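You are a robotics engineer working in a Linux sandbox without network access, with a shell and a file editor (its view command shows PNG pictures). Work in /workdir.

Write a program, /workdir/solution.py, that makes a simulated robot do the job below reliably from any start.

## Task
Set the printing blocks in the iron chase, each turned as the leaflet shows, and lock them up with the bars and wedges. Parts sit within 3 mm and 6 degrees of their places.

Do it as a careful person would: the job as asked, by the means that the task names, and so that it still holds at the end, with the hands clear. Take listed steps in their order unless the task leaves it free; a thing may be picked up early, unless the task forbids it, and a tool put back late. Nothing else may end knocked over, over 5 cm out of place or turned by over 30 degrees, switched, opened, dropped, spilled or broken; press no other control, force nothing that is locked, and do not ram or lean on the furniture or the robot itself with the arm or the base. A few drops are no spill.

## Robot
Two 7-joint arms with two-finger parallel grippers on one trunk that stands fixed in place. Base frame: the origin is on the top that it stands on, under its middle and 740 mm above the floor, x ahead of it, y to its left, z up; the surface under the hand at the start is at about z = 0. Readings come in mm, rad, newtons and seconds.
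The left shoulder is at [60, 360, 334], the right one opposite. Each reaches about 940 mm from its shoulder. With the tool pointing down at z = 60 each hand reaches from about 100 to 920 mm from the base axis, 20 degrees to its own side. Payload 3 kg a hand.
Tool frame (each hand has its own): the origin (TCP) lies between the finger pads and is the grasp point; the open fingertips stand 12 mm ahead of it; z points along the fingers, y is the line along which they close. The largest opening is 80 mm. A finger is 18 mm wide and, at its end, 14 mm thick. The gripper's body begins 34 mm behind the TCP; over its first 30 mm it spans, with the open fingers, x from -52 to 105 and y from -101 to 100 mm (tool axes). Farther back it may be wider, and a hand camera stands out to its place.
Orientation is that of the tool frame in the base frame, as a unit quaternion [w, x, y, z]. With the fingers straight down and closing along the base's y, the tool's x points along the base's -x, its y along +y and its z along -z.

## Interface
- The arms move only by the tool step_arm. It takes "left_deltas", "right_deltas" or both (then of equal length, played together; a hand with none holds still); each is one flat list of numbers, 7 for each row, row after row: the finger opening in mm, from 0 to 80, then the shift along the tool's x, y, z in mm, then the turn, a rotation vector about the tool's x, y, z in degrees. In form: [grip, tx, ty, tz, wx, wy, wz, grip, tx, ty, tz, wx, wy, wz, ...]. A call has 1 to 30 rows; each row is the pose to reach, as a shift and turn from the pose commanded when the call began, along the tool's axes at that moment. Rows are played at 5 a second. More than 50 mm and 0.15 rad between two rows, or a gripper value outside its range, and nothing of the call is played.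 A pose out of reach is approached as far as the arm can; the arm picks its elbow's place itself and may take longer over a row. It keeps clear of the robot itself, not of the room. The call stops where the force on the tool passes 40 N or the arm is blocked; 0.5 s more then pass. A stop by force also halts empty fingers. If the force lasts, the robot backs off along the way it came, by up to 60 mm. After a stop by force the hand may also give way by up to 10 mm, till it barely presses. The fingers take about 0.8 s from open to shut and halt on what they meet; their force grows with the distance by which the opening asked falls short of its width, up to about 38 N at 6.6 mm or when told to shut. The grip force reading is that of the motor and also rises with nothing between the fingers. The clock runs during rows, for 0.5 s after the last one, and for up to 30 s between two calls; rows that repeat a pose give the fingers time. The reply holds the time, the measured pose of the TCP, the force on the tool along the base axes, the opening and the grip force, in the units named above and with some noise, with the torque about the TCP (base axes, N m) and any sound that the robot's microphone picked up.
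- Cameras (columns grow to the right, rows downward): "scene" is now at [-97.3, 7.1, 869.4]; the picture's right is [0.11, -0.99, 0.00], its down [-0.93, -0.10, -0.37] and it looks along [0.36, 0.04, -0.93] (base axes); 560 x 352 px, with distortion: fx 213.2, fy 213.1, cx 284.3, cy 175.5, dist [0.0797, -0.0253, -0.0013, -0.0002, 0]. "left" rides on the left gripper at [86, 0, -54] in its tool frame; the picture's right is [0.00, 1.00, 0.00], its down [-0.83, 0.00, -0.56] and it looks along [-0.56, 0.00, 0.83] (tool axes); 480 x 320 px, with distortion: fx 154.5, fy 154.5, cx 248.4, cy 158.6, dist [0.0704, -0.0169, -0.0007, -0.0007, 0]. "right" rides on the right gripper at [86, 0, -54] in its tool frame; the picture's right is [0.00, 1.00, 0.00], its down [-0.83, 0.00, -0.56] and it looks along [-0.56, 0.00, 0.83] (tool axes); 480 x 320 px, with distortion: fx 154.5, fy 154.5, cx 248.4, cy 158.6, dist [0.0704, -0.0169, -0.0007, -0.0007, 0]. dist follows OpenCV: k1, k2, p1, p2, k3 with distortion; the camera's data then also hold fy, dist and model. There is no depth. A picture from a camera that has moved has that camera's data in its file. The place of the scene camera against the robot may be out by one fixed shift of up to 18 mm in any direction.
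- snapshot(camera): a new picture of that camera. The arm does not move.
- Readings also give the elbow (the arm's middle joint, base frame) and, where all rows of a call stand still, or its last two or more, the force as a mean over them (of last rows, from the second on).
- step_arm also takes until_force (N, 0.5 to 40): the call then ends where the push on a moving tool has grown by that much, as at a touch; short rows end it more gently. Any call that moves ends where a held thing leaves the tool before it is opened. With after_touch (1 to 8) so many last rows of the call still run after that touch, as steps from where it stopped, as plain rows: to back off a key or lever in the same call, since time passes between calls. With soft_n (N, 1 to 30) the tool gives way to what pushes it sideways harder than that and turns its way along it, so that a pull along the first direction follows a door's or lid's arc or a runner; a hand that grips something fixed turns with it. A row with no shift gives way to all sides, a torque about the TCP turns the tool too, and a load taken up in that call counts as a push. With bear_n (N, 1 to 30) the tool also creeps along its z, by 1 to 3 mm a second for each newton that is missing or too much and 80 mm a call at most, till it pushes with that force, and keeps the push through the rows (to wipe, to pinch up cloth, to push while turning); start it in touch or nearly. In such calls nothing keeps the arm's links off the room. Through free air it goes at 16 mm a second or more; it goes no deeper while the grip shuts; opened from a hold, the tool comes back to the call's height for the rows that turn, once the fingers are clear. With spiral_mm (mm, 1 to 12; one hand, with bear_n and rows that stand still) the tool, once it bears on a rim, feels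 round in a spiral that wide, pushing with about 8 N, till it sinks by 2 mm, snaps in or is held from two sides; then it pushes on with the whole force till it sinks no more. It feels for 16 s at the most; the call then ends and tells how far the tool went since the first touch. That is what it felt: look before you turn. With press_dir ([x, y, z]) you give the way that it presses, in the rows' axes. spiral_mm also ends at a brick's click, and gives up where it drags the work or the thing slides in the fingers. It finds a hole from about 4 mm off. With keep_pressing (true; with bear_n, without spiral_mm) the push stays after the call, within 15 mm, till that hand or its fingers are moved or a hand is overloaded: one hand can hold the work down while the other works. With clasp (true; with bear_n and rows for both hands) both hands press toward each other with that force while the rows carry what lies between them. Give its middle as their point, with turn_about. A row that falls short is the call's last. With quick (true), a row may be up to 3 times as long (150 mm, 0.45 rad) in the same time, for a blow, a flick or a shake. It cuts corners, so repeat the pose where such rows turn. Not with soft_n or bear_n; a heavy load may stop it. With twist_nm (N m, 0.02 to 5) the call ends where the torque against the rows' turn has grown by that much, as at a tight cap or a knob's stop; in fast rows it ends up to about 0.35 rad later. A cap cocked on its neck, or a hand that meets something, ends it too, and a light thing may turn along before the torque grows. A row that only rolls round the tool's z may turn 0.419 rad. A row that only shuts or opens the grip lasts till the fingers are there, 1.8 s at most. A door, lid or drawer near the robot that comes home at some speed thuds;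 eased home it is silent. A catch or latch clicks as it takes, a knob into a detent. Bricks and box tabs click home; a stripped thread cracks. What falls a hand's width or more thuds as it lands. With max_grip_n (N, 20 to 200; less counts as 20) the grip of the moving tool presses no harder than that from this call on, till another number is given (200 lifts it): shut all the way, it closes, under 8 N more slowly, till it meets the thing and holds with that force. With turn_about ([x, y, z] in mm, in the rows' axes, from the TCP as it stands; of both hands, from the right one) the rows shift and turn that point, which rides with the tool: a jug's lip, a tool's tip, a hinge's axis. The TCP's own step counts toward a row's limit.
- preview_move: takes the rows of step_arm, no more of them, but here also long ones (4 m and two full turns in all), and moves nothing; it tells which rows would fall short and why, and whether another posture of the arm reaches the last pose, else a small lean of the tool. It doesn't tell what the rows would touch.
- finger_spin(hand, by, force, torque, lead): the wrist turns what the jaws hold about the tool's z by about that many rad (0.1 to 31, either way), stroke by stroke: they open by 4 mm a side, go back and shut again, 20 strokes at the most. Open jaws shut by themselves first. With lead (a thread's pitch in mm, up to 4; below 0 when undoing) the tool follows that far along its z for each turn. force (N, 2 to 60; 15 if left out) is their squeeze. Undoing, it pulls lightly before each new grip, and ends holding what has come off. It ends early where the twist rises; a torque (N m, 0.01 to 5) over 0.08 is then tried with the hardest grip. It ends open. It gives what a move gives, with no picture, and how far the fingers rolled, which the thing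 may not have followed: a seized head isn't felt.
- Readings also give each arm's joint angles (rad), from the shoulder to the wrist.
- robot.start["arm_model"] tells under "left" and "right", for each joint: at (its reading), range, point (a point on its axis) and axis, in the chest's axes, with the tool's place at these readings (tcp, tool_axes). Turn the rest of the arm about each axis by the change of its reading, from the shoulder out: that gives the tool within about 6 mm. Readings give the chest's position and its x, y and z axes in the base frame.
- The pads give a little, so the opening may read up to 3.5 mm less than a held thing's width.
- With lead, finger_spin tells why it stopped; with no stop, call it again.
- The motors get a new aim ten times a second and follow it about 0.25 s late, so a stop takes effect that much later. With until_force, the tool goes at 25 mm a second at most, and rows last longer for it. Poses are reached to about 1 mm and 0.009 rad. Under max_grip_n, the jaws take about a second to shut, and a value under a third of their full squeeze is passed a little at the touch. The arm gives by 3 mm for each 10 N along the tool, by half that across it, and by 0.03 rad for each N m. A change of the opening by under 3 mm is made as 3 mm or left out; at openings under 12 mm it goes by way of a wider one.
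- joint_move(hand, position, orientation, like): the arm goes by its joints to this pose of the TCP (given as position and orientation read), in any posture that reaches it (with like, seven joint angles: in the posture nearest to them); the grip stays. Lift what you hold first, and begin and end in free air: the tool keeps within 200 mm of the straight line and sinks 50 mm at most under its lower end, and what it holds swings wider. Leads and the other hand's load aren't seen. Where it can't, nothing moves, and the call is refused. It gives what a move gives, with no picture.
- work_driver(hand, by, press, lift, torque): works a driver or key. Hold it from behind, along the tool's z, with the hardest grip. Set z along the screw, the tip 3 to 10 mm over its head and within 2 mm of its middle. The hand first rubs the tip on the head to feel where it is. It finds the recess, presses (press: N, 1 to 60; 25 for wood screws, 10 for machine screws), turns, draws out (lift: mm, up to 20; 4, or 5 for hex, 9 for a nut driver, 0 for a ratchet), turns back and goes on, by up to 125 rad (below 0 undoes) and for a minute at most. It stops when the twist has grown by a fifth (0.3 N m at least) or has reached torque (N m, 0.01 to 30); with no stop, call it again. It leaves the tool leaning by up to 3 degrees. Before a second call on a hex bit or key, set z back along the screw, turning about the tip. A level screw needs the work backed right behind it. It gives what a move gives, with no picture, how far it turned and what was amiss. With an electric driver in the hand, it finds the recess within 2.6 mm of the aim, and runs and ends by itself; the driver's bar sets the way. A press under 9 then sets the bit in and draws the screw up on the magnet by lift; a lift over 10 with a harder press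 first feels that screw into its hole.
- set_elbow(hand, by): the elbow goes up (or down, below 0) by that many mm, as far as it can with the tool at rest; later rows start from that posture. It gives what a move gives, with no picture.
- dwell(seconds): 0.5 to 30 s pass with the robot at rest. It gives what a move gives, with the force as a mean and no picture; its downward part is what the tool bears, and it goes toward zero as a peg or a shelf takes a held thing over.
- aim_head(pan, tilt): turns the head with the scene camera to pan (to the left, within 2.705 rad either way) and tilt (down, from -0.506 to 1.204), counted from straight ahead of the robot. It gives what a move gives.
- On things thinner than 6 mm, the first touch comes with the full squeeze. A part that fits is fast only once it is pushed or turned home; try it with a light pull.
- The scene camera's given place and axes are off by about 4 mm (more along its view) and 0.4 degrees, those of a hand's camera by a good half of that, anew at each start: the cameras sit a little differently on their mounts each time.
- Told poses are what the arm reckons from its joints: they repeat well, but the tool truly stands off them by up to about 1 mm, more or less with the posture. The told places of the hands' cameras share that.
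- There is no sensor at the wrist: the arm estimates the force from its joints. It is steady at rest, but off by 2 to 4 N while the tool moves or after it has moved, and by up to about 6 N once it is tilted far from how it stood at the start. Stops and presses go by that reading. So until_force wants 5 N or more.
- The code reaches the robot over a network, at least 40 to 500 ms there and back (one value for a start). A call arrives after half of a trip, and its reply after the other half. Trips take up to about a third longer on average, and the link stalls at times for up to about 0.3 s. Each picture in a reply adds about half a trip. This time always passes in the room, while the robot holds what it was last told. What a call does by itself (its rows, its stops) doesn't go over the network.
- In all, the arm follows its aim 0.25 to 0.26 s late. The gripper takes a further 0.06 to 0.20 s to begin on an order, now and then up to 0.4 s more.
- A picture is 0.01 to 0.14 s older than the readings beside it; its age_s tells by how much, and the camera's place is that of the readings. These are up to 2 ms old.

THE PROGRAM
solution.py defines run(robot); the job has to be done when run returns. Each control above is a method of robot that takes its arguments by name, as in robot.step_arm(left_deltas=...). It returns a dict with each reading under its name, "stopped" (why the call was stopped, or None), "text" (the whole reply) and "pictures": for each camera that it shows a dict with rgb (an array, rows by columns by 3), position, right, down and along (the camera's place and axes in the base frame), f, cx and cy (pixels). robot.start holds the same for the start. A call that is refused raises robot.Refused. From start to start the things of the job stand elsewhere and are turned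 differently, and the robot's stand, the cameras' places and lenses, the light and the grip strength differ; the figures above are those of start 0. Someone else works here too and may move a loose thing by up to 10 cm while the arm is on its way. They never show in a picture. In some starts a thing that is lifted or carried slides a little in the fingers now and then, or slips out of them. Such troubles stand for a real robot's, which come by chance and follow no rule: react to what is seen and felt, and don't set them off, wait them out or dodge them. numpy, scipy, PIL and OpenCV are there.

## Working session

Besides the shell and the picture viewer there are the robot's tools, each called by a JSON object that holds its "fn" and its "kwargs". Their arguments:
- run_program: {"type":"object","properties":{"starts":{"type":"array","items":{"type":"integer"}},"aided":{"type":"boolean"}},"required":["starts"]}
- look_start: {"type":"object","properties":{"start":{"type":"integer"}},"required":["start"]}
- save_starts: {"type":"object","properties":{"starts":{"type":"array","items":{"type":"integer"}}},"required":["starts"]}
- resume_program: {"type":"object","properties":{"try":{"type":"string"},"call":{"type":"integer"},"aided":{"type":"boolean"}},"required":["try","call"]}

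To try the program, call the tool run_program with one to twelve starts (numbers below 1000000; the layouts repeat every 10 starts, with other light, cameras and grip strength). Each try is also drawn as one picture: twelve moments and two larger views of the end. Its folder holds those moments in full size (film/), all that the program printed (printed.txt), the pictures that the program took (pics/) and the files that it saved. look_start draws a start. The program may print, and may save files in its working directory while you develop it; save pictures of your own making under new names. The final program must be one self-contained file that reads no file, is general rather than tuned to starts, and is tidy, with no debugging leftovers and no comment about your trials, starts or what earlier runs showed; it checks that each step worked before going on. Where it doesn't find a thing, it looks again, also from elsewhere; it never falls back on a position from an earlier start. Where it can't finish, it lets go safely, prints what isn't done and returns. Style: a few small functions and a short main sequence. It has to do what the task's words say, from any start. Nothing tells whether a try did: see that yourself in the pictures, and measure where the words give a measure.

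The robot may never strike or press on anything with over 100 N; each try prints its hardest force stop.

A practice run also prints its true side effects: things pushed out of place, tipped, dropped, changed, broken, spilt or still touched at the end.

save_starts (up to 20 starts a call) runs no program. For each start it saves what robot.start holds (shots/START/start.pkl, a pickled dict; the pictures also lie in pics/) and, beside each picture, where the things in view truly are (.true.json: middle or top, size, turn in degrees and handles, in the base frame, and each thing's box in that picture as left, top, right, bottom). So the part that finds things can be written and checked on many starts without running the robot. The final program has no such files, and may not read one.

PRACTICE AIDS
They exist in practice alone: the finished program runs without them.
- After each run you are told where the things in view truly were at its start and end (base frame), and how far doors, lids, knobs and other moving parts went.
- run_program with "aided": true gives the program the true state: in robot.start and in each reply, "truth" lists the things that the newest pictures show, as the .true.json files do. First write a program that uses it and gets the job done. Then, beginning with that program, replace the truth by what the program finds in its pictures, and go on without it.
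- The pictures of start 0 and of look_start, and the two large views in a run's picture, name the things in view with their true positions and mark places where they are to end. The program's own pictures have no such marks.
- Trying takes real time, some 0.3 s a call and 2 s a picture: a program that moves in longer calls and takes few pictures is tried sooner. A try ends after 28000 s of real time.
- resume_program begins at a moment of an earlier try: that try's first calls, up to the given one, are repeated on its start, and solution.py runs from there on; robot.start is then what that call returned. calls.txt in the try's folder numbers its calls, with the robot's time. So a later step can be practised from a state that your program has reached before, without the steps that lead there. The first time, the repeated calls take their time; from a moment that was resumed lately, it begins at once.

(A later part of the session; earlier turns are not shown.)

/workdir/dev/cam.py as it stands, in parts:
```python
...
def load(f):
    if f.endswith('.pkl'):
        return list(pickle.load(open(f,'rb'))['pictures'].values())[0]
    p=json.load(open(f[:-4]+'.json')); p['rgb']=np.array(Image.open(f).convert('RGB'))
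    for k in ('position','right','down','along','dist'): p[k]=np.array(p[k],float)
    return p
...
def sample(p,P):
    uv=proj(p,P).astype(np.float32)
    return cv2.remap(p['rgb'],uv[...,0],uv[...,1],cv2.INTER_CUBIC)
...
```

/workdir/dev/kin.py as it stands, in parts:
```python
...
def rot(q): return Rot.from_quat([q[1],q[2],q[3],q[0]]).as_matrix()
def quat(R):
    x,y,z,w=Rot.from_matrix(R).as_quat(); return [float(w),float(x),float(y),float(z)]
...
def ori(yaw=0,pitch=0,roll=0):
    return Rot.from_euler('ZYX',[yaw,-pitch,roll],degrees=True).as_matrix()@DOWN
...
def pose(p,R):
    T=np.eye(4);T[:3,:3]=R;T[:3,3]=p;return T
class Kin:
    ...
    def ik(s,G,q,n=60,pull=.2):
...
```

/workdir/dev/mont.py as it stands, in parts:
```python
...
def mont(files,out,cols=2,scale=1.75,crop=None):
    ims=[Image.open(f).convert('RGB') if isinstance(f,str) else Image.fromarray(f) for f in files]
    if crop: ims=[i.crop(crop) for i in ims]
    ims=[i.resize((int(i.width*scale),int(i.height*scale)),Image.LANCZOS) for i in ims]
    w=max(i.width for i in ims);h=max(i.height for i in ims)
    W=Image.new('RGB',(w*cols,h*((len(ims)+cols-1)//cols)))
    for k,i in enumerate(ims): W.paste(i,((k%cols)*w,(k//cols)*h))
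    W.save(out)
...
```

```bash
cd /workdir; cp dev/kin.py solution.py; cat >> solution.py <<'EOF'
np.set_printoptions(precision=2,suppress=True,linewidth=150)
class B:
    def __init__(s,r): s.r=r; s.s=r.start; s.k={h:Kin(r.start,h) for h in('left','right')}
    def go(s,h,p,R,g=80,v=40,**k):
        p0=np.array(s.s[h+'_position']); R0=rot(s.s[h+'_orientation'])
        d=R0.T@(np.array(p)-p0); w=Rot.from_matrix(R0.T@R).as_rotvec()
        n=int(max(1,np.ceil(np.linalg.norm(d)/v),np.ceil(np.linalg.norm(w)/0.13)))
        rows=[]
        for i in range(1,n+1): rows+=[g,*(d*i/n),*np.degrees(w*i/n)]
        s.s=s.r.step_arm(**{h+'_deltas':[float(x) for x in rows]},**k)
        print('go',h,np.round(p),'->',s.s[h+'_position'],s.s['stopped'],'t',s.s['time'],s.s[h+'_joint angles'],s.s[h+'_opening'])
        return s.s
    def jm(s,h,p,R):
        k=s.k[h]; G=pose(p,R); sh=k.pt[0]; az=np.arctan2(p[1]-sh[1],p[0]-sh[0])*k.ax[0][2]
        q0=np.array([[az+a,0,-a,2.3,0,.9,q7] for q7 in(-2.8,-1.4,0,1.4) for a in (0,-.6,.6)])
        q,e=k.ik(G,q0); c=np.where(e<.5,np.abs(q[:,2])+np.abs(q[:,4]),99); i=c.argmin()
        if c[i]==99: print('NO IK',p); return
        t=s.s['time']; qa=np.array(s.s[h+'_joint angles']); t0=time.time()
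        try: s.s=s.r.joint_move(hand=h,position=[float(x) for x in p],orientation=quat(R),like=[float(x) for x in q[i]])
        except s.r.Refused as ex: print('REFUSED',h,p,q[i],ex); return
        print('jm',h,np.round(p),'err',np.array(s.s[h+'_position'])-p,'q',q[i],'dq',np.array(s.s[h+'_joint angles'])-q[i],'maxmove %.2f dt %.1f real %.1f'%(np.abs(q[i]-qa).max(),s.s['time']-t,time.time()-t0),s.s['stopped'],s.s['text'].split('\n')[0] if not s.s['text'].startswith('time') else '')
    def snap(s,c,name):
        pickle.dump(s.r.snapshot(camera=c),open(f'snap_{name}.pkl','wb'))
def run(robot):
    b=B(robot)
    b.jm('left',[380,450,320],ori(0,-34)); b.snap('left','hiL')
    b.jm('right',[380,-400,320],ori(0,-34)); b.snap('right','hiR')
    b.snap('scene','s1')
    b.jm('left',[400,500,400],ori(90,40)); b.snap('left','roomL')
    b.jm('right',[400,-450,400],ori(-90,40)); b.snap('right','roomR')
    b.jm('right',[380,-400,320],ori(0,0))
    b.jm('left',[330,100,300],ori(170,35)); b.snap('left','post1')
    b.jm('left',[330,-50,150],ori(170,25)); b.snap('left','post2')
    b.jm('left',[380,450,320],ori(0,0))
    b.jm('right',[250,-150,300],ori(140,35)); b.snap('right','post3')
    b.jm('right',[330,-20,200],ori(90,0))
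    b.jm('left',[330,130,210],ori(-90,45)); b.snap('left','finger_x')
    b.go('right',[330,-20,200],ori(90,0),g=0); b.go('right',[330,-20,200],ori(90,0),g=0); b.snap('left','finger_x0')
    b.jm('left',[330,190,210],ori(-90,45))
    b.jm('right',[330,-20,200],ori(0,0)); b.snap('left','finger_y0')
    b.jm('right',[453,-142,55],ori(13,-10)); b.go('right',[453,-142,55],ori(13,-10)); b.snap('right','wave')
    b.jm('right',[453,-142,120],ori(13,0))
    b.jm('right',[497,-308,120],ori(-10,-10));b.jm('right',[497,-308,55],ori(-10,-10)); b.snap('right','petal')
    b.jm('right',[497,-308,120],ori(-10,-10))
    b.jm('right',[203,-173,120],ori(27,0));b.jm('right',[203,-173,55],ori(27,0)); b.snap('right','ring')
    b.jm('right',[203,-173,120],ori(27,0))
    b.jm('right',[120,-73,120],ori(110,0));b.jm('right',[120,-73,55],ori(110,0)); b.snap('right','leaf')
    b.jm('right',[120,-73,120],ori(110,0))
    b.jm('right',[380,-400,320],ori(0,0))
    b.jm('left',[403,298,120],ori(17,0)); b.jm('left',[403,298,45],ori(17,0)); b.snap('left','wedge')
    b.jm('left',[403,298,150],ori(17,0))
    b.jm('left',[218,369,150],ori(-4,-40));b.snap('scene','s2')
    b.jm('left',[218,369,45],ori(-4,-40));b.snap('scene','s3');b.snap('left','near1')
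    b.jm('left',[218,369,150],ori(-4,-40))
    b.jm('left',[103,154,150],ori(-38,0));b.snap('scene','s4')
    b.jm('left',[103,154,45],ori(-38,0))
    b.jm('left',[103,154,150],ori(-38,0))
    b.jm('left',[24,199,150],ori(-103,-40));b.snap('scene','s5')
    b.jm('left',[24,199,45],ori(-103,-40));b.snap('scene','s6');b.snap('left','near2')
EOF
```

```text
(no output)
```

{"fn": "run_program", "kwargs": {"starts": [0]}}

```text
start 0: the program ran to its end; ended at 73 s after 51 calls; force stops 1, the hardest at 121 N; side effects: none; picture: runs/004_start0/film.png
truly, at the start (base frame, mm): green leaf block middle [407.0, 393.0, 14.0], turned -132.0 degrees; red petal block middle [497.0, -308.0, 14.0], turned -100.0 degrees; red petal block middle [24.0, 199.0, 14.0], turned -13.0 degrees; green leaf block middle [120.0, -73.0, 14.0], turned 20.0 degrees; purple ring block middle [203.0, -173.0, 14.0], turned 117.0 degrees; red petal block middle [103.0, 154.0, 14.0], turned 142.0 degrees; red petal block middle [251.0, -264.0, 14.0], turned -37.0 degrees; blue wave block middle [336.0, 561.0, 14.0], turned -88.0 degrees; blue wave block middle [453.0, -142.0, 14.0], turned 13.0 degrees; blue wave block middle [232.0, -57.0, 14.0], turned 17.0 degrees; blue wave block middle [218.0, 369.0, 14.0], turned -4.0 degrees; short locking bar middle [303.0, -157.0, 7.0], turned -133.0 degrees; long locking bar middle [355.0, 470.0, 7.0], turned 174.0 degrees; brown wedge middle [403.0, 298.0, 13.0], turned 17.0 degrees; brown wedge middle [457.0, 105.0, 13.0], turned 99.0 degrees; brown wedge middle [128.0, -259.0, 13.0], turned -157.0 degrees
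truly, at the end (base frame, mm): red petal block middle [497.0, -308.0, 14.0], turned -100.0 degrees; red petal block middle [24.0, 199.0, 14.0], turned -13.0 degrees; green leaf block middle [120.0, -73.0, 14.0], turned 20.0 degrees; purple ring block middle [203.0, -173.0, 14.0], turned 117.0 degrees; red petal block middle [103.0, 154.0, 14.0], turned 142.0 degrees; red petal block middle [251.0, -264.0, 14.0], turned -37.0 degrees; blue wave block middle [336.0, 561.0, 14.0], turned -88.0 degrees; blue wave block middle [453.0, -142.0, 14.0], turned 13.0 degrees; blue wave block middle [232.0, -57.0, 14.0], turned 17.0 degrees; blue wave block middle [199.0, 300.0, 14.0], turned -64.0 degrees; short locking bar middle [303.0, -157.0, 7.0], turned -133.0 degrees; long locking bar middle [355.0, 470.0, 7.0], turned 174.0 degrees; brown wedge middle [457.0, 105.0, 13.0], turned 99.0 degrees; brown wedge middle [128.0, -259.0, 13.0], turned -157.0 degrees; pattern leaflet middle [607.0, 368.0, 133.0], turned -90.0 degrees
0.2] q [0.46 0.34 0.04 2.44 0.06 0.53 0.21] dq [ 0.02  0.   -0.02  0.    0.01  0.   -0.01] maxmove 0.68 dt 2.3 real 0.7 None 
go right [ 453 -142   55] -> [452.8, -142.7, 54.6] None t 47.6 [0.468, 0.344, 0.028, 2.438, 0.084, 0.525, 0.195] 80.1
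jm right [ 453 -142  120] err [0.  0.1 0.2] q [ 0.51  0.12 -0.    2.57  0.    0.45  0.28] dq [-0. -0.  0.  0.  0. -0. -0.] maxmove 0.22 dt 1.7 real 0.5 None 
jm right [ 497 -308  120] err [-0.1 -0.6  0.1] q [0.09 0.15 0.02 2.48 0.07 0.68 0.22] dq [-0.   -0.   -0.   -0.    0.    0.   -0.01] maxmove 0.41 dt 1.8 real 0.6 None 
jm right [ 497 -308   55] err [0.5 0.  0.2] q [0.06 0.33 0.04 2.47 0.07 0.52 0.22] dq [ 0.03  0.   -0.02 -0.    0.02  0.   -0.02] maxmove 0.18 dt 1.4 real 0.5 None 
jm right [ 497 -308  120] err [-0.3  0.1 -0.3] q [0.09 0.15 0.02 2.48 0.07 0.68 0.22] dq [ 0.  0. -0.  0. -0. -0. -0.] maxmove 0.18 dt 1.6 real 0.5 None 
NO IK [203, -173, 120]
NO IK [203, -173, 55]
NO IK [203, -173, 120]
NO IK [120, -73, 120]
NO IK [120, -73, 55]
NO IK [120, -73, 120]
jm right [ 380 -400  320] err [ 0.3  0.4 -0.1] q [-0.12 -0.72 -0.    2.76 -0.    1.1  -0.12] dq [ 0.01  0.   -0.    0.   -0.   -0.    0.  ] maxmove 0.87 dt 3.3 real 0.9 None 
jm left [403 298 120] err [-0.1  0.2 -0.1] q [ 0.18 -0.11  0.    2.89 -0.    0.36  0.48] dq [-0.05 -0.    0.05  0.    0.01 -0.   -0.  ] maxmove 2.68 dt 4.6 real 1.6 None 
jm left [403 298  45] err [ 0.2  0.2 -0.1] q [0.18 0.2  0.   2.85 0.   0.09 0.48] dq [-0.    0.   -0.   -0.   -0.01 -0.    0.01] maxmove 0.31 dt 1.5 real 0.7 None 
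jm left [403 298 150] err [-0.2  0.4  0.3] q [ 0.18 -0.22  0.    2.89  0.    0.48  0.48] dq [-0.   -0.    0.    0.   -0.01 -0.    0.  ] maxmove 0.42 dt 2.1 real 0.6 None 
NO IK [218, 369, 150]
jm left [218 369  45] err [ 0.   0.5 -0.4] q [-0.    0.11 -0.01  2.97 -0.08  0.76 -0.01] dq [ 0.01  0.   -0.01 -0.    0.   -0.   -0.01] maxmove 0.49 dt 2.0 real 0.9 None 
NO IK [218, 369, 150]
NO IK [103, 154, 150]
jm left [103 154  45] err [128.9  76.  -13.1] q [ 1.36  0.16  0.4   2.98  1.82 -0.06 -0.73] dq [-0.9  -0.03 -0.28 -0.01 -1.27  0.55  0.5 ] maxmove 1.90 dt 3.4 real 1.0 stopped (left hand): the force on the tool passed its limit at 121 N (the readings are from after the stop); the commanded pose is now the measured one 
NO IK [103, 154, 150]
REFUSED left [24, 199, 150] [ 1.79 -0.35  0.    2.98 -0.    1.21 -0.  ] it found no way there; nothing moved
REFUSED left [24, 199, 45] [ 1.79  0.12 -0.    2.95 -0.    0.77 -0.  ] it found no way there; nothing moved
```

```bash
cd /workdir; head -20 runs/004_start0/printed.txt | cut -c1-230; python3 - <<'EOF'
import sys; sys.path.insert(0,'dev')
from cam import *; from mont import mont
L=lambda n: load(f'runs/004_start0/snap_{n}.pkl')['rgb']
mont([L(n) for n in ['hiL','hiR','roomL','roomR','post1','post2','post3','s1']],'v/a.png',2,1.4)
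mont([L(n) for n in ['finger_x','finger_x0','finger_y0','wave','petal','wedge']],'v/b.png',2,1.75)
EOF
```

```text
jm left [380 450 320] err [-0.7  0.  -0.5] q [-0.22 -0.26  0.02  2.36 -0.11  1.63 -0.18] dq [ 0.01 -0.   -0.01  0.   -0.   -0.   -0.  ] maxmove 0.59 dt 1.6 real 0.7 None 
jm right [ 380 -400  320] err [-0.5  0.1 -0.7] q [-0.1  -0.28  0.01  2.38 -0.05  1.64 -0.08] dq [ 0. -0. -0.  0.  0. -0.  0.] maxmove 0.61 dt 2.2 real 0.8 None 
jm left [400 500 400] err [0.5 0.6 0.6] q [-0.97 -0.95  0.74  2.67 -0.07  0.97  1.21] dq [ 0.01  0.01 -0.01 -0.   -0.02  0.    0.02] maxmove 1.39 dt 3.6 real 1.2 None 
jm right [ 400 -450  400] err [ 0.  -0.4  0. ] q [-0.84 -0.97  0.75  2.65 -0.07  1.08  1.32] dq [ 0.01  0.01 -0.01 -0.   -0.02  0.    0.02] maxmove 1.40 dt 3.4 real 1.1 None 
jm right [ 380 -400  320] err [-0.1  0.   0.3] q [-0.12 -0.72 -0.    2.76 -0.    1.1  -0.12] dq [ 0.  0. -0. -0. -0.  0.  0.] maxmove 1.46 dt 3.3 real 1.1 None 
jm left [330 100 300] err [-0.3 -0.1  0.2] q [ 0.65 -0.14 -0.03  2.29  0.25  1.55 -2.76] dq [-0.09 -0.    0.08 -0.    0.01  0.   -0.01] maxmove 3.99 dt 6.3 real 2.4 None 
jm left [330 -50 150] err [-0.2 -0.2  0.3] q [ 0.81  0.28  0.09  2.18  0.3   1.04 -2.62] dq [-0.04  0.01  0.04 -0.01 -0.01  0.01  0.01] maxmove 0.51 dt 2.1 real 0.7 None 
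jm left [380 450 320] err [0.2 0.  0. ] q [-0.27 -0.68 -0.    2.73 -0.    1.09 -0.27] dq [ 0.01  0.   -0.   -0.   -0.    0.    0.01] maxmove 2.33 dt 4.5 real 1.6 None 
jm right [ 250 -150  300] err [-0.5  0.2 -0.7] q [ 0.76 -0.74 -0.26  2.84  0.43  1.24 -2.05] dq [ 0.01 -0.   -0.01  0.   -0.01 -0.    0.01] maxmove 1.93 dt 3.6 real 1.4 None 
jm right [330 -20 200] err [-0.6  0.4 -0.4] q [ 0.9  -0.12  0.    2.6   0.    0.67 -0.67] dq [-0.05  0.    0.06 -0.    0.01  0.   -0.01] maxmove 1.38 dt 3.3 real 1.1 None 
jm left [330 130 210] err [ 0.2 -0.3  0.3] q [ 0.28 -0.46  0.26  2.95  1.44  0.77 -2.21] dq [ 0.03  0.   -0.02  0.   -0.   -0.01  0.  ] maxmove 1.94 dt 3.5 real 1.5 None 
go right [330 -20 200] -> [330.4, -19.7, 199.9] None t 39.2 [0.845, -0.119, 0.056, 2.592, 0.01, 0.67, -0.674] 0.0
go right [330 -20 200] -> [330.5, -20.6, 200.1] None t 40.2 [0.845, -0.12, 0.054, 2.594, 0.01, 0.67, -0.684] 0.0
NO IK [330, 190, 210]
jm right [330 -20 200] err [ 0.  -0.3 -0.2] q [ 0.9  -0.12 -0.    2.6  -0.    0.67  0.9 ] dq [-0.08  0.    0.09 -0.    0.02  0.   -0.01] maxmove 1.58 dt 3.6 real 1.1 None 
jm right [ 453 -142   55] err [-0.1  0.1  0.2] q [0.46 0.34 0.04 2.44 0.06 0.53 0.21] dq [ 0.02  0.   -0.02  0.    0.01  0.   -0.01] maxmove 0.68 dt 2.3 real 0.7 None 
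go right [ 453 -142   55] -> [452.8, -142.7, 54.6] None t 47.6 [0.468, 0.344, 0.028, 2.438, 0.084, 0.525, 0.195] 80.1
jm right [ 453 -142  120] err [0.  0.1 0.2] q [ 0.51  0.12 -0.    2.57  0.    0.45  0.28] dq [-0. -0.  0.  0.  0. -0. -0.] maxmove 0.22 dt 1.7 real 0.5 None 
jm right [ 497 -308  120] err [-0.1 -0.6  0.1] q [0.09 0.15 0.02 2.48 0.07 0.68 0.22] dq [-0.   -0.   -0.   -0.    0.    0.   -0.01] maxmove 0.41 dt 1.8 real 0.6 None 
jm right [ 497 -308   55] err [0.5 0.  0.2] q [0.06 0.33 0.04 2.47 0.07 0.52 0.22] dq [ 0.03  0.   -0.02 -0.    0.02  0.   -0.02] maxmove 0.18 dt 1.4 real 0.5 None 
```

View /workdir/v/a.png

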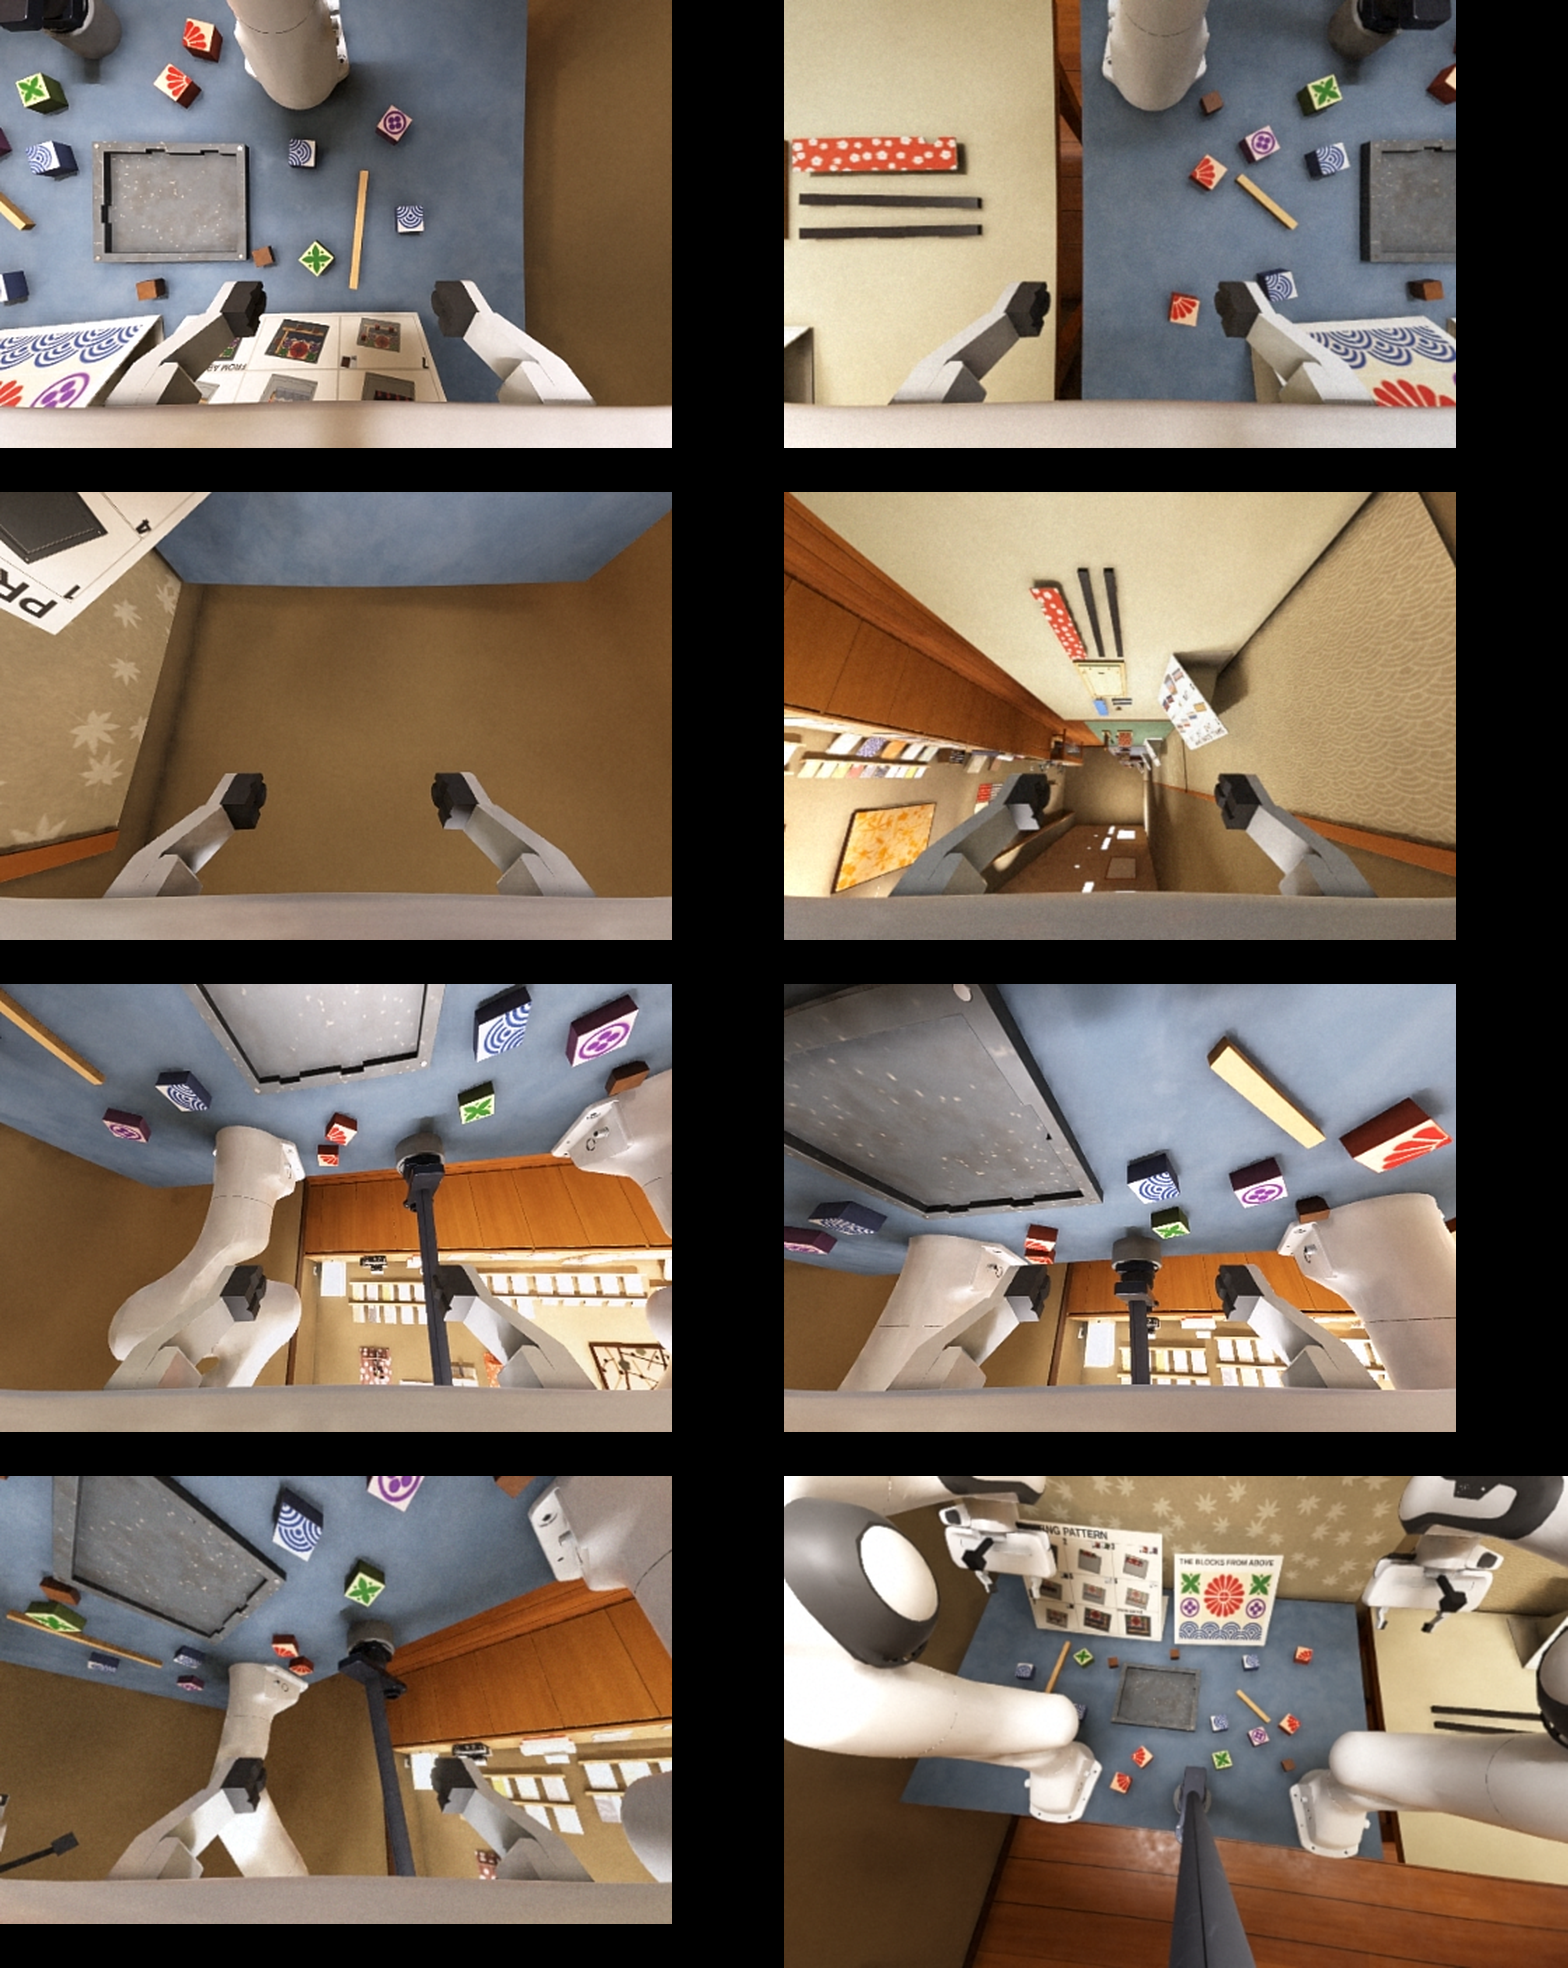

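View /workdir/v/b.png

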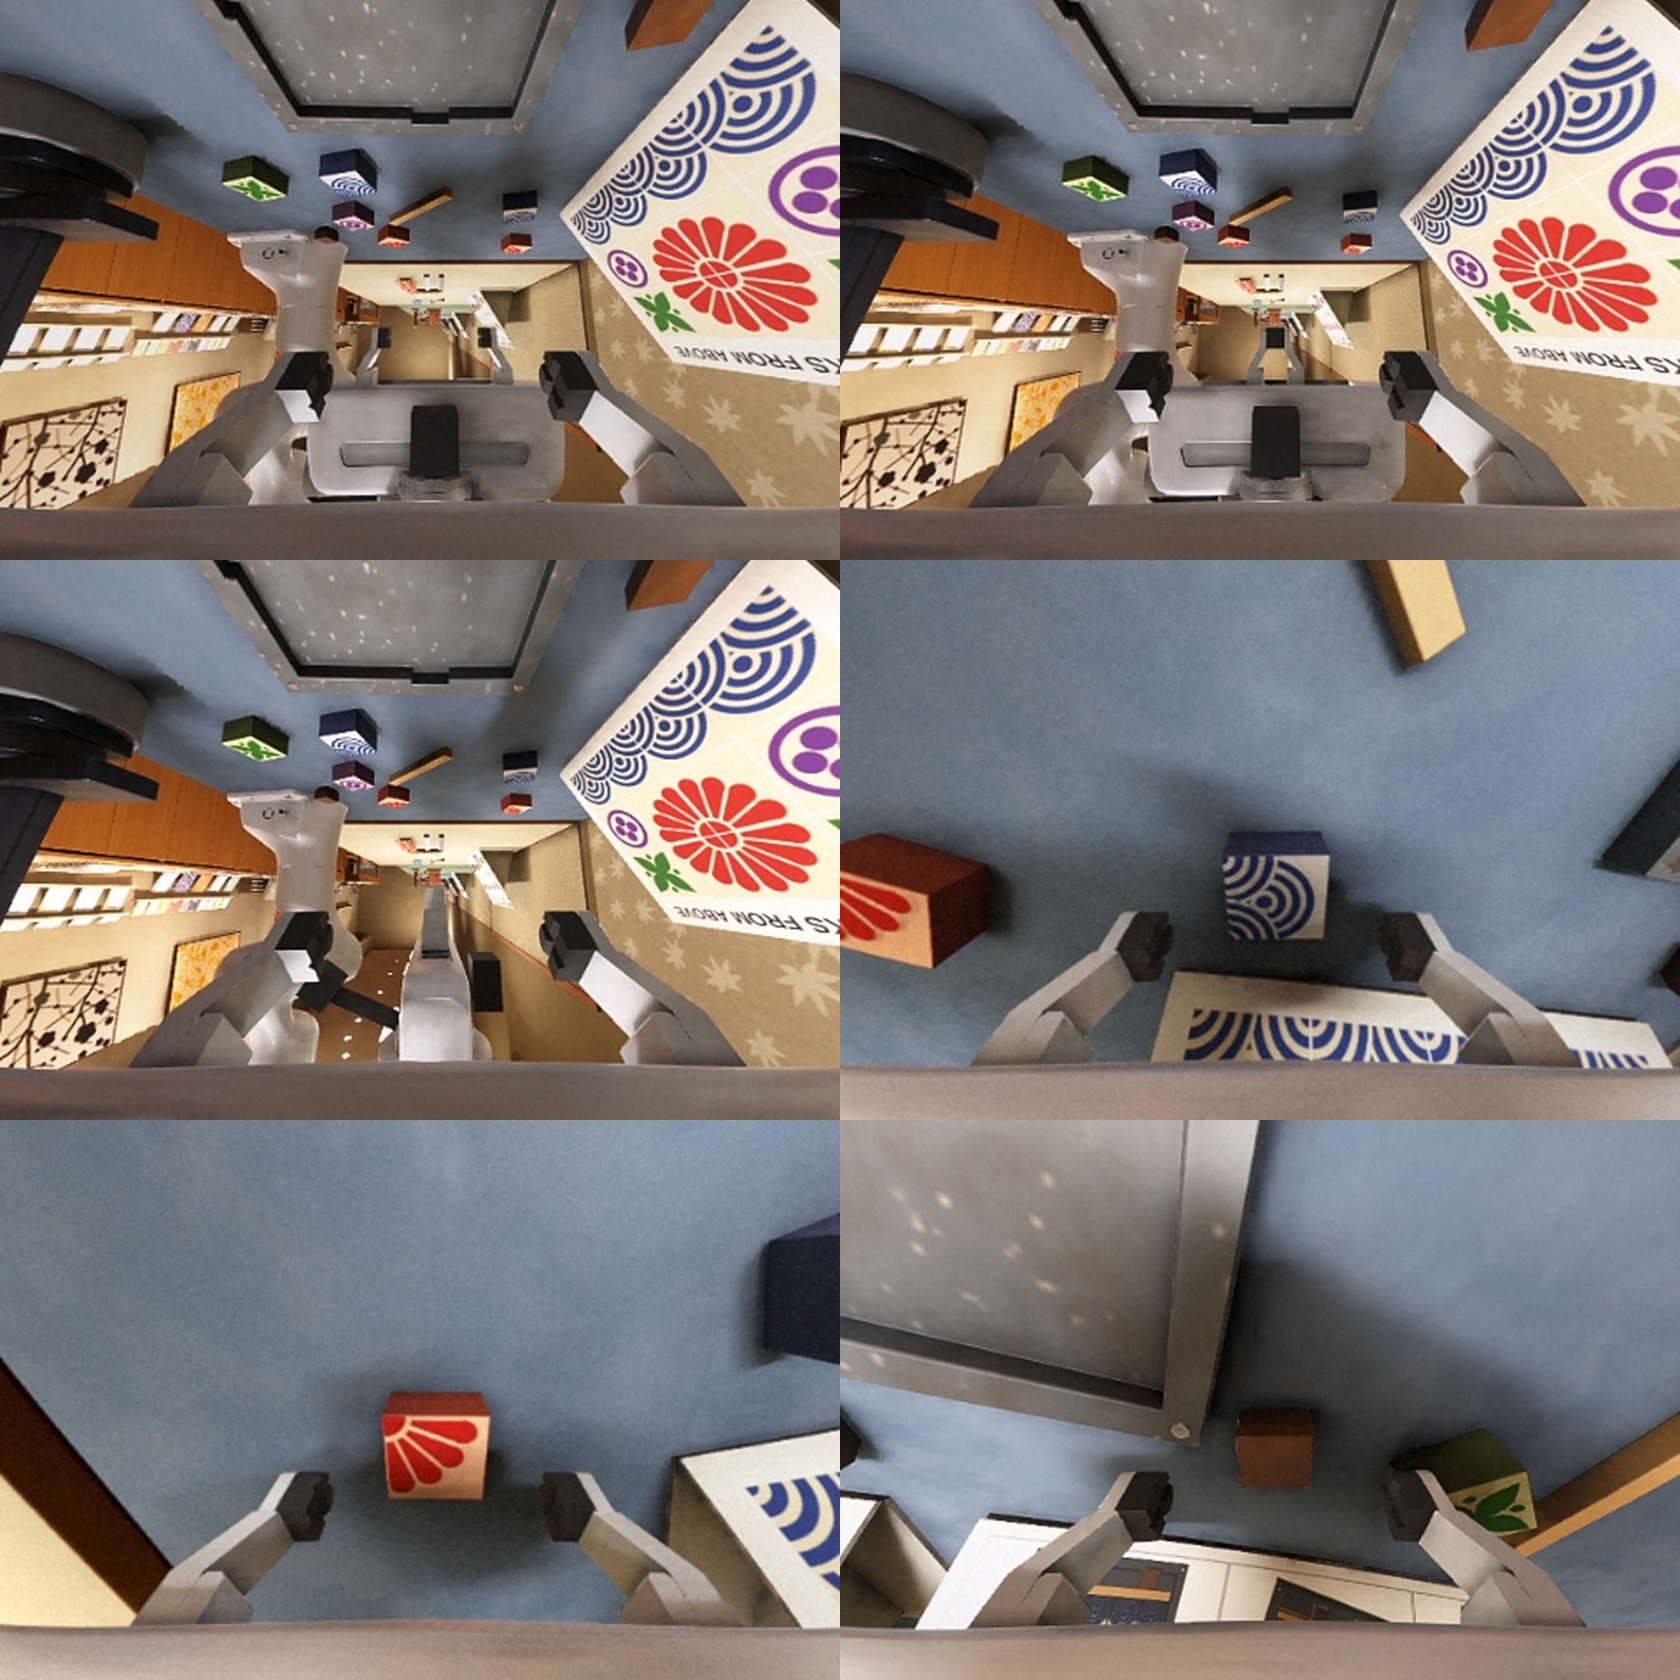

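```bash
cd /workdir; cat >> dev/cam.py <<'EOF'
def plane(p,axis,val,a0,a1,b0,b1,res=1,step=50,gam=.6):
    """picture laid on the plane coordinate[axis]=val; columns a (growing), rows b (falling)"""
    B,A=np.meshgrid(np.arange(b1,b0,-res),np.arange(a0,a1,res),indexing='ij')
    C=[A,B]; C.insert(axis,A*0+val)
    im=(255*(sample(p,np.stack(C,-1))/255.)**gam).astype(np.uint8).copy()
    for a in range(-1000,1000,step):
        c=int((a-a0)/res)
        if 0<=c<im.shape[1]: im[::6,c]=(255,255,0); cv2.putText(im,str(a),(c+1,12),0,.35,(0,255,255))
        r=int((b1-a)/res)
        if 0<=r<im.shape[0]: im[r,::6]=(255,255,0); cv2.putText(im,str(a),(1,r-2),0,.35,(0,255,255))
    return im
EOF
python3 - <<'EOF'
import sys; sys.path.insert(0,'dev')
from cam import *; from mont import mont
L=lambda n: load(f'runs/004_start0/snap_{n}.pkl')
ims=[plane(L(n),1,0,-200,200,-20,480) for n in ['finger_x','post3']]
ims+=[plane(L('post1'),0,0,-200,200,-20,480)]
ims+=[plane(L('post1'),0,60,160,560,-20,480)]
ims+=[plane(L('s1'),2,10,-150,250,100,600),plane(L('s1'),2,10,-150,250,-600,-100),plane(L('hiL'),2,0,450,850,400,900),plane(L('s1'),2,0,450,850,-250,250)]
mont(ims,'v/a.png',4,1)
EOF
```

```text
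(no output)
```

View /workdir/v/a.png

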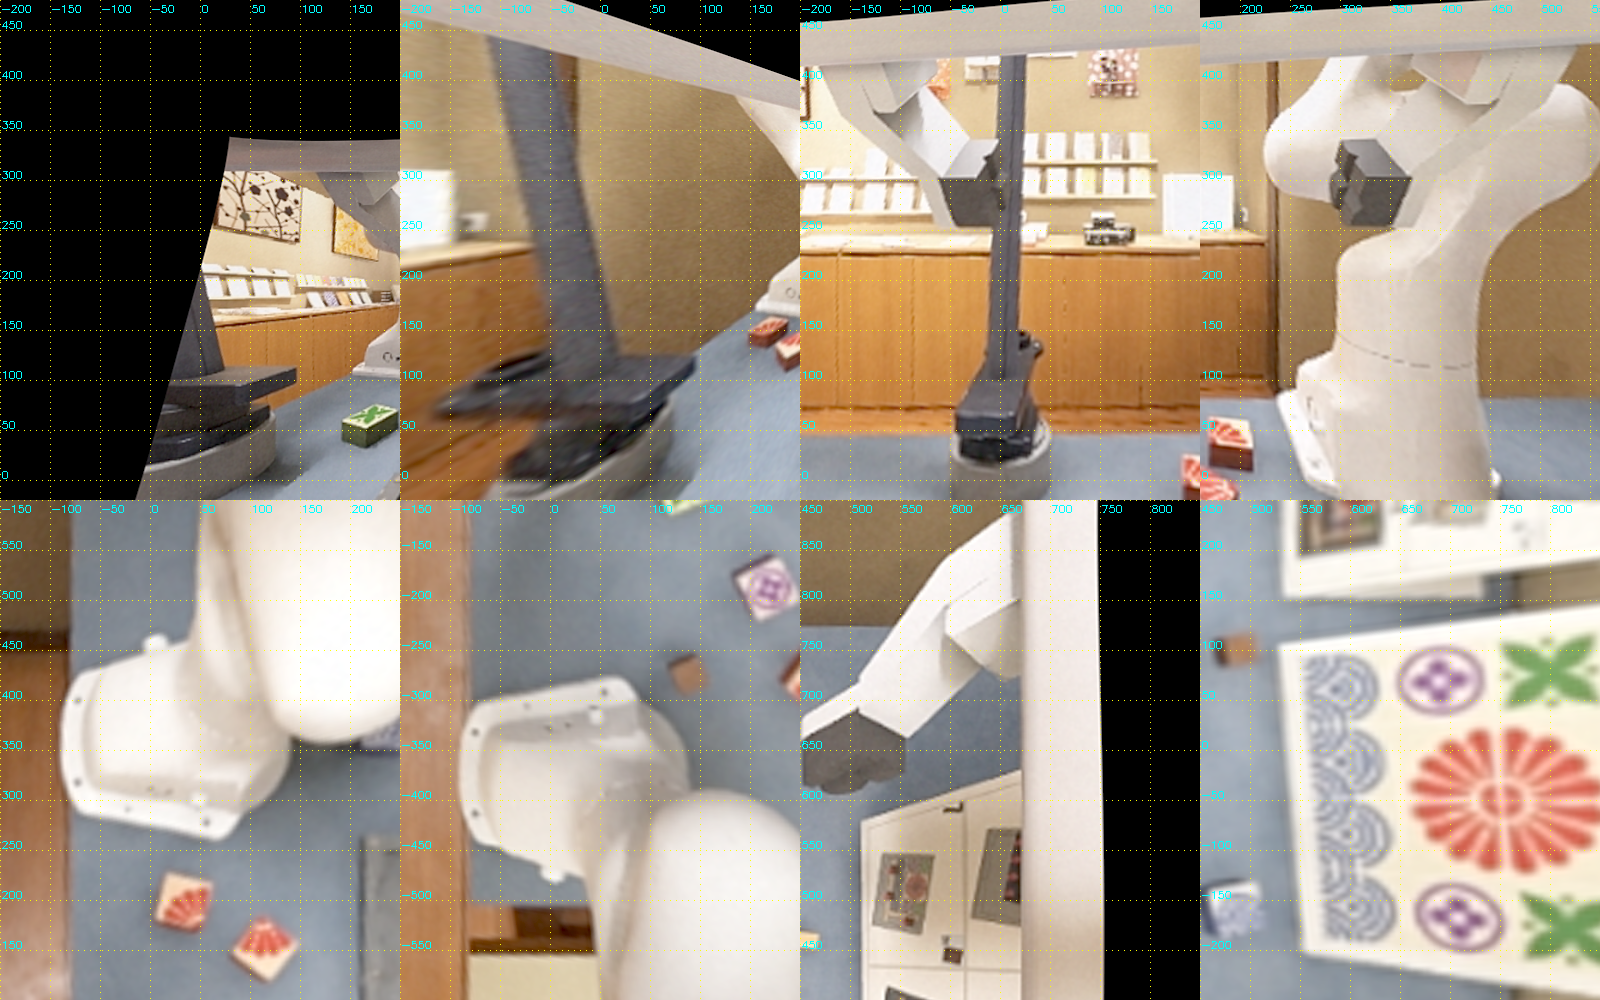

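```bash
cd /workdir; python3 - <<'EOF'
import sys; sys.path.insert(0,'dev')
from cam import *; from mont import mont
L=lambda n: load(f'runs/004_start0/snap_{n}.pkl')
ims=[plane(L('finger_x0'),1,-29,280,380,180,260,res=.2,step=10),plane(L('finger_x'),1,-29,330,430,180,260,res=.2,step=10),plane(L('finger_y0'),1,-5,280,380,180,260,res=.2,step=10)]
ims+=[plane(L('wave'),2,28,403,503,-182,-102,res=.2,step=10,gam=1),plane(L('petal'),2,28,447,547,-348,-268,res=.2,step=10,gam=1),plane(L('wedge'),2,25,353,453,258,338,res=.2,step=10)]
mont(ims,'v/a.png',3,1)
print(L('finger_x0')['position'])
EOF
```

```text
[329.6 229.5 188.6]
```

View /workdir/v/a.png

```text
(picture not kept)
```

```bash
cd /workdir; ls . dev runs
```

```text
.:
dev
pics
runs
shots
solution.py
start0
v

dev:
cam.py
kin.py
mont.py
t1.py
t2.py

runs:
002_start1
003_start0
004_start0
```

```bash
cd /workdir; python3 - <<'EOF'
import sys; sys.path.insert(0,'dev')
from cam import *; from mont import mont
ims=[plane(load(f'shots/{s}/pics/000_scene.png'),2,5,100,800,-850,950,res=3.5,step=100,gam=.8) for s in range(10)]
ims+=[plane(load(f'shots/{s}/pics/000_scene.png'),2,-740,-600,100,-450,1350,res=3.5,step=100,gam=.5) for s in (0,1,2,3,5,6)]
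mont(ims,'v/a.png',8,1)
EOF
```

```text
(no output)
```

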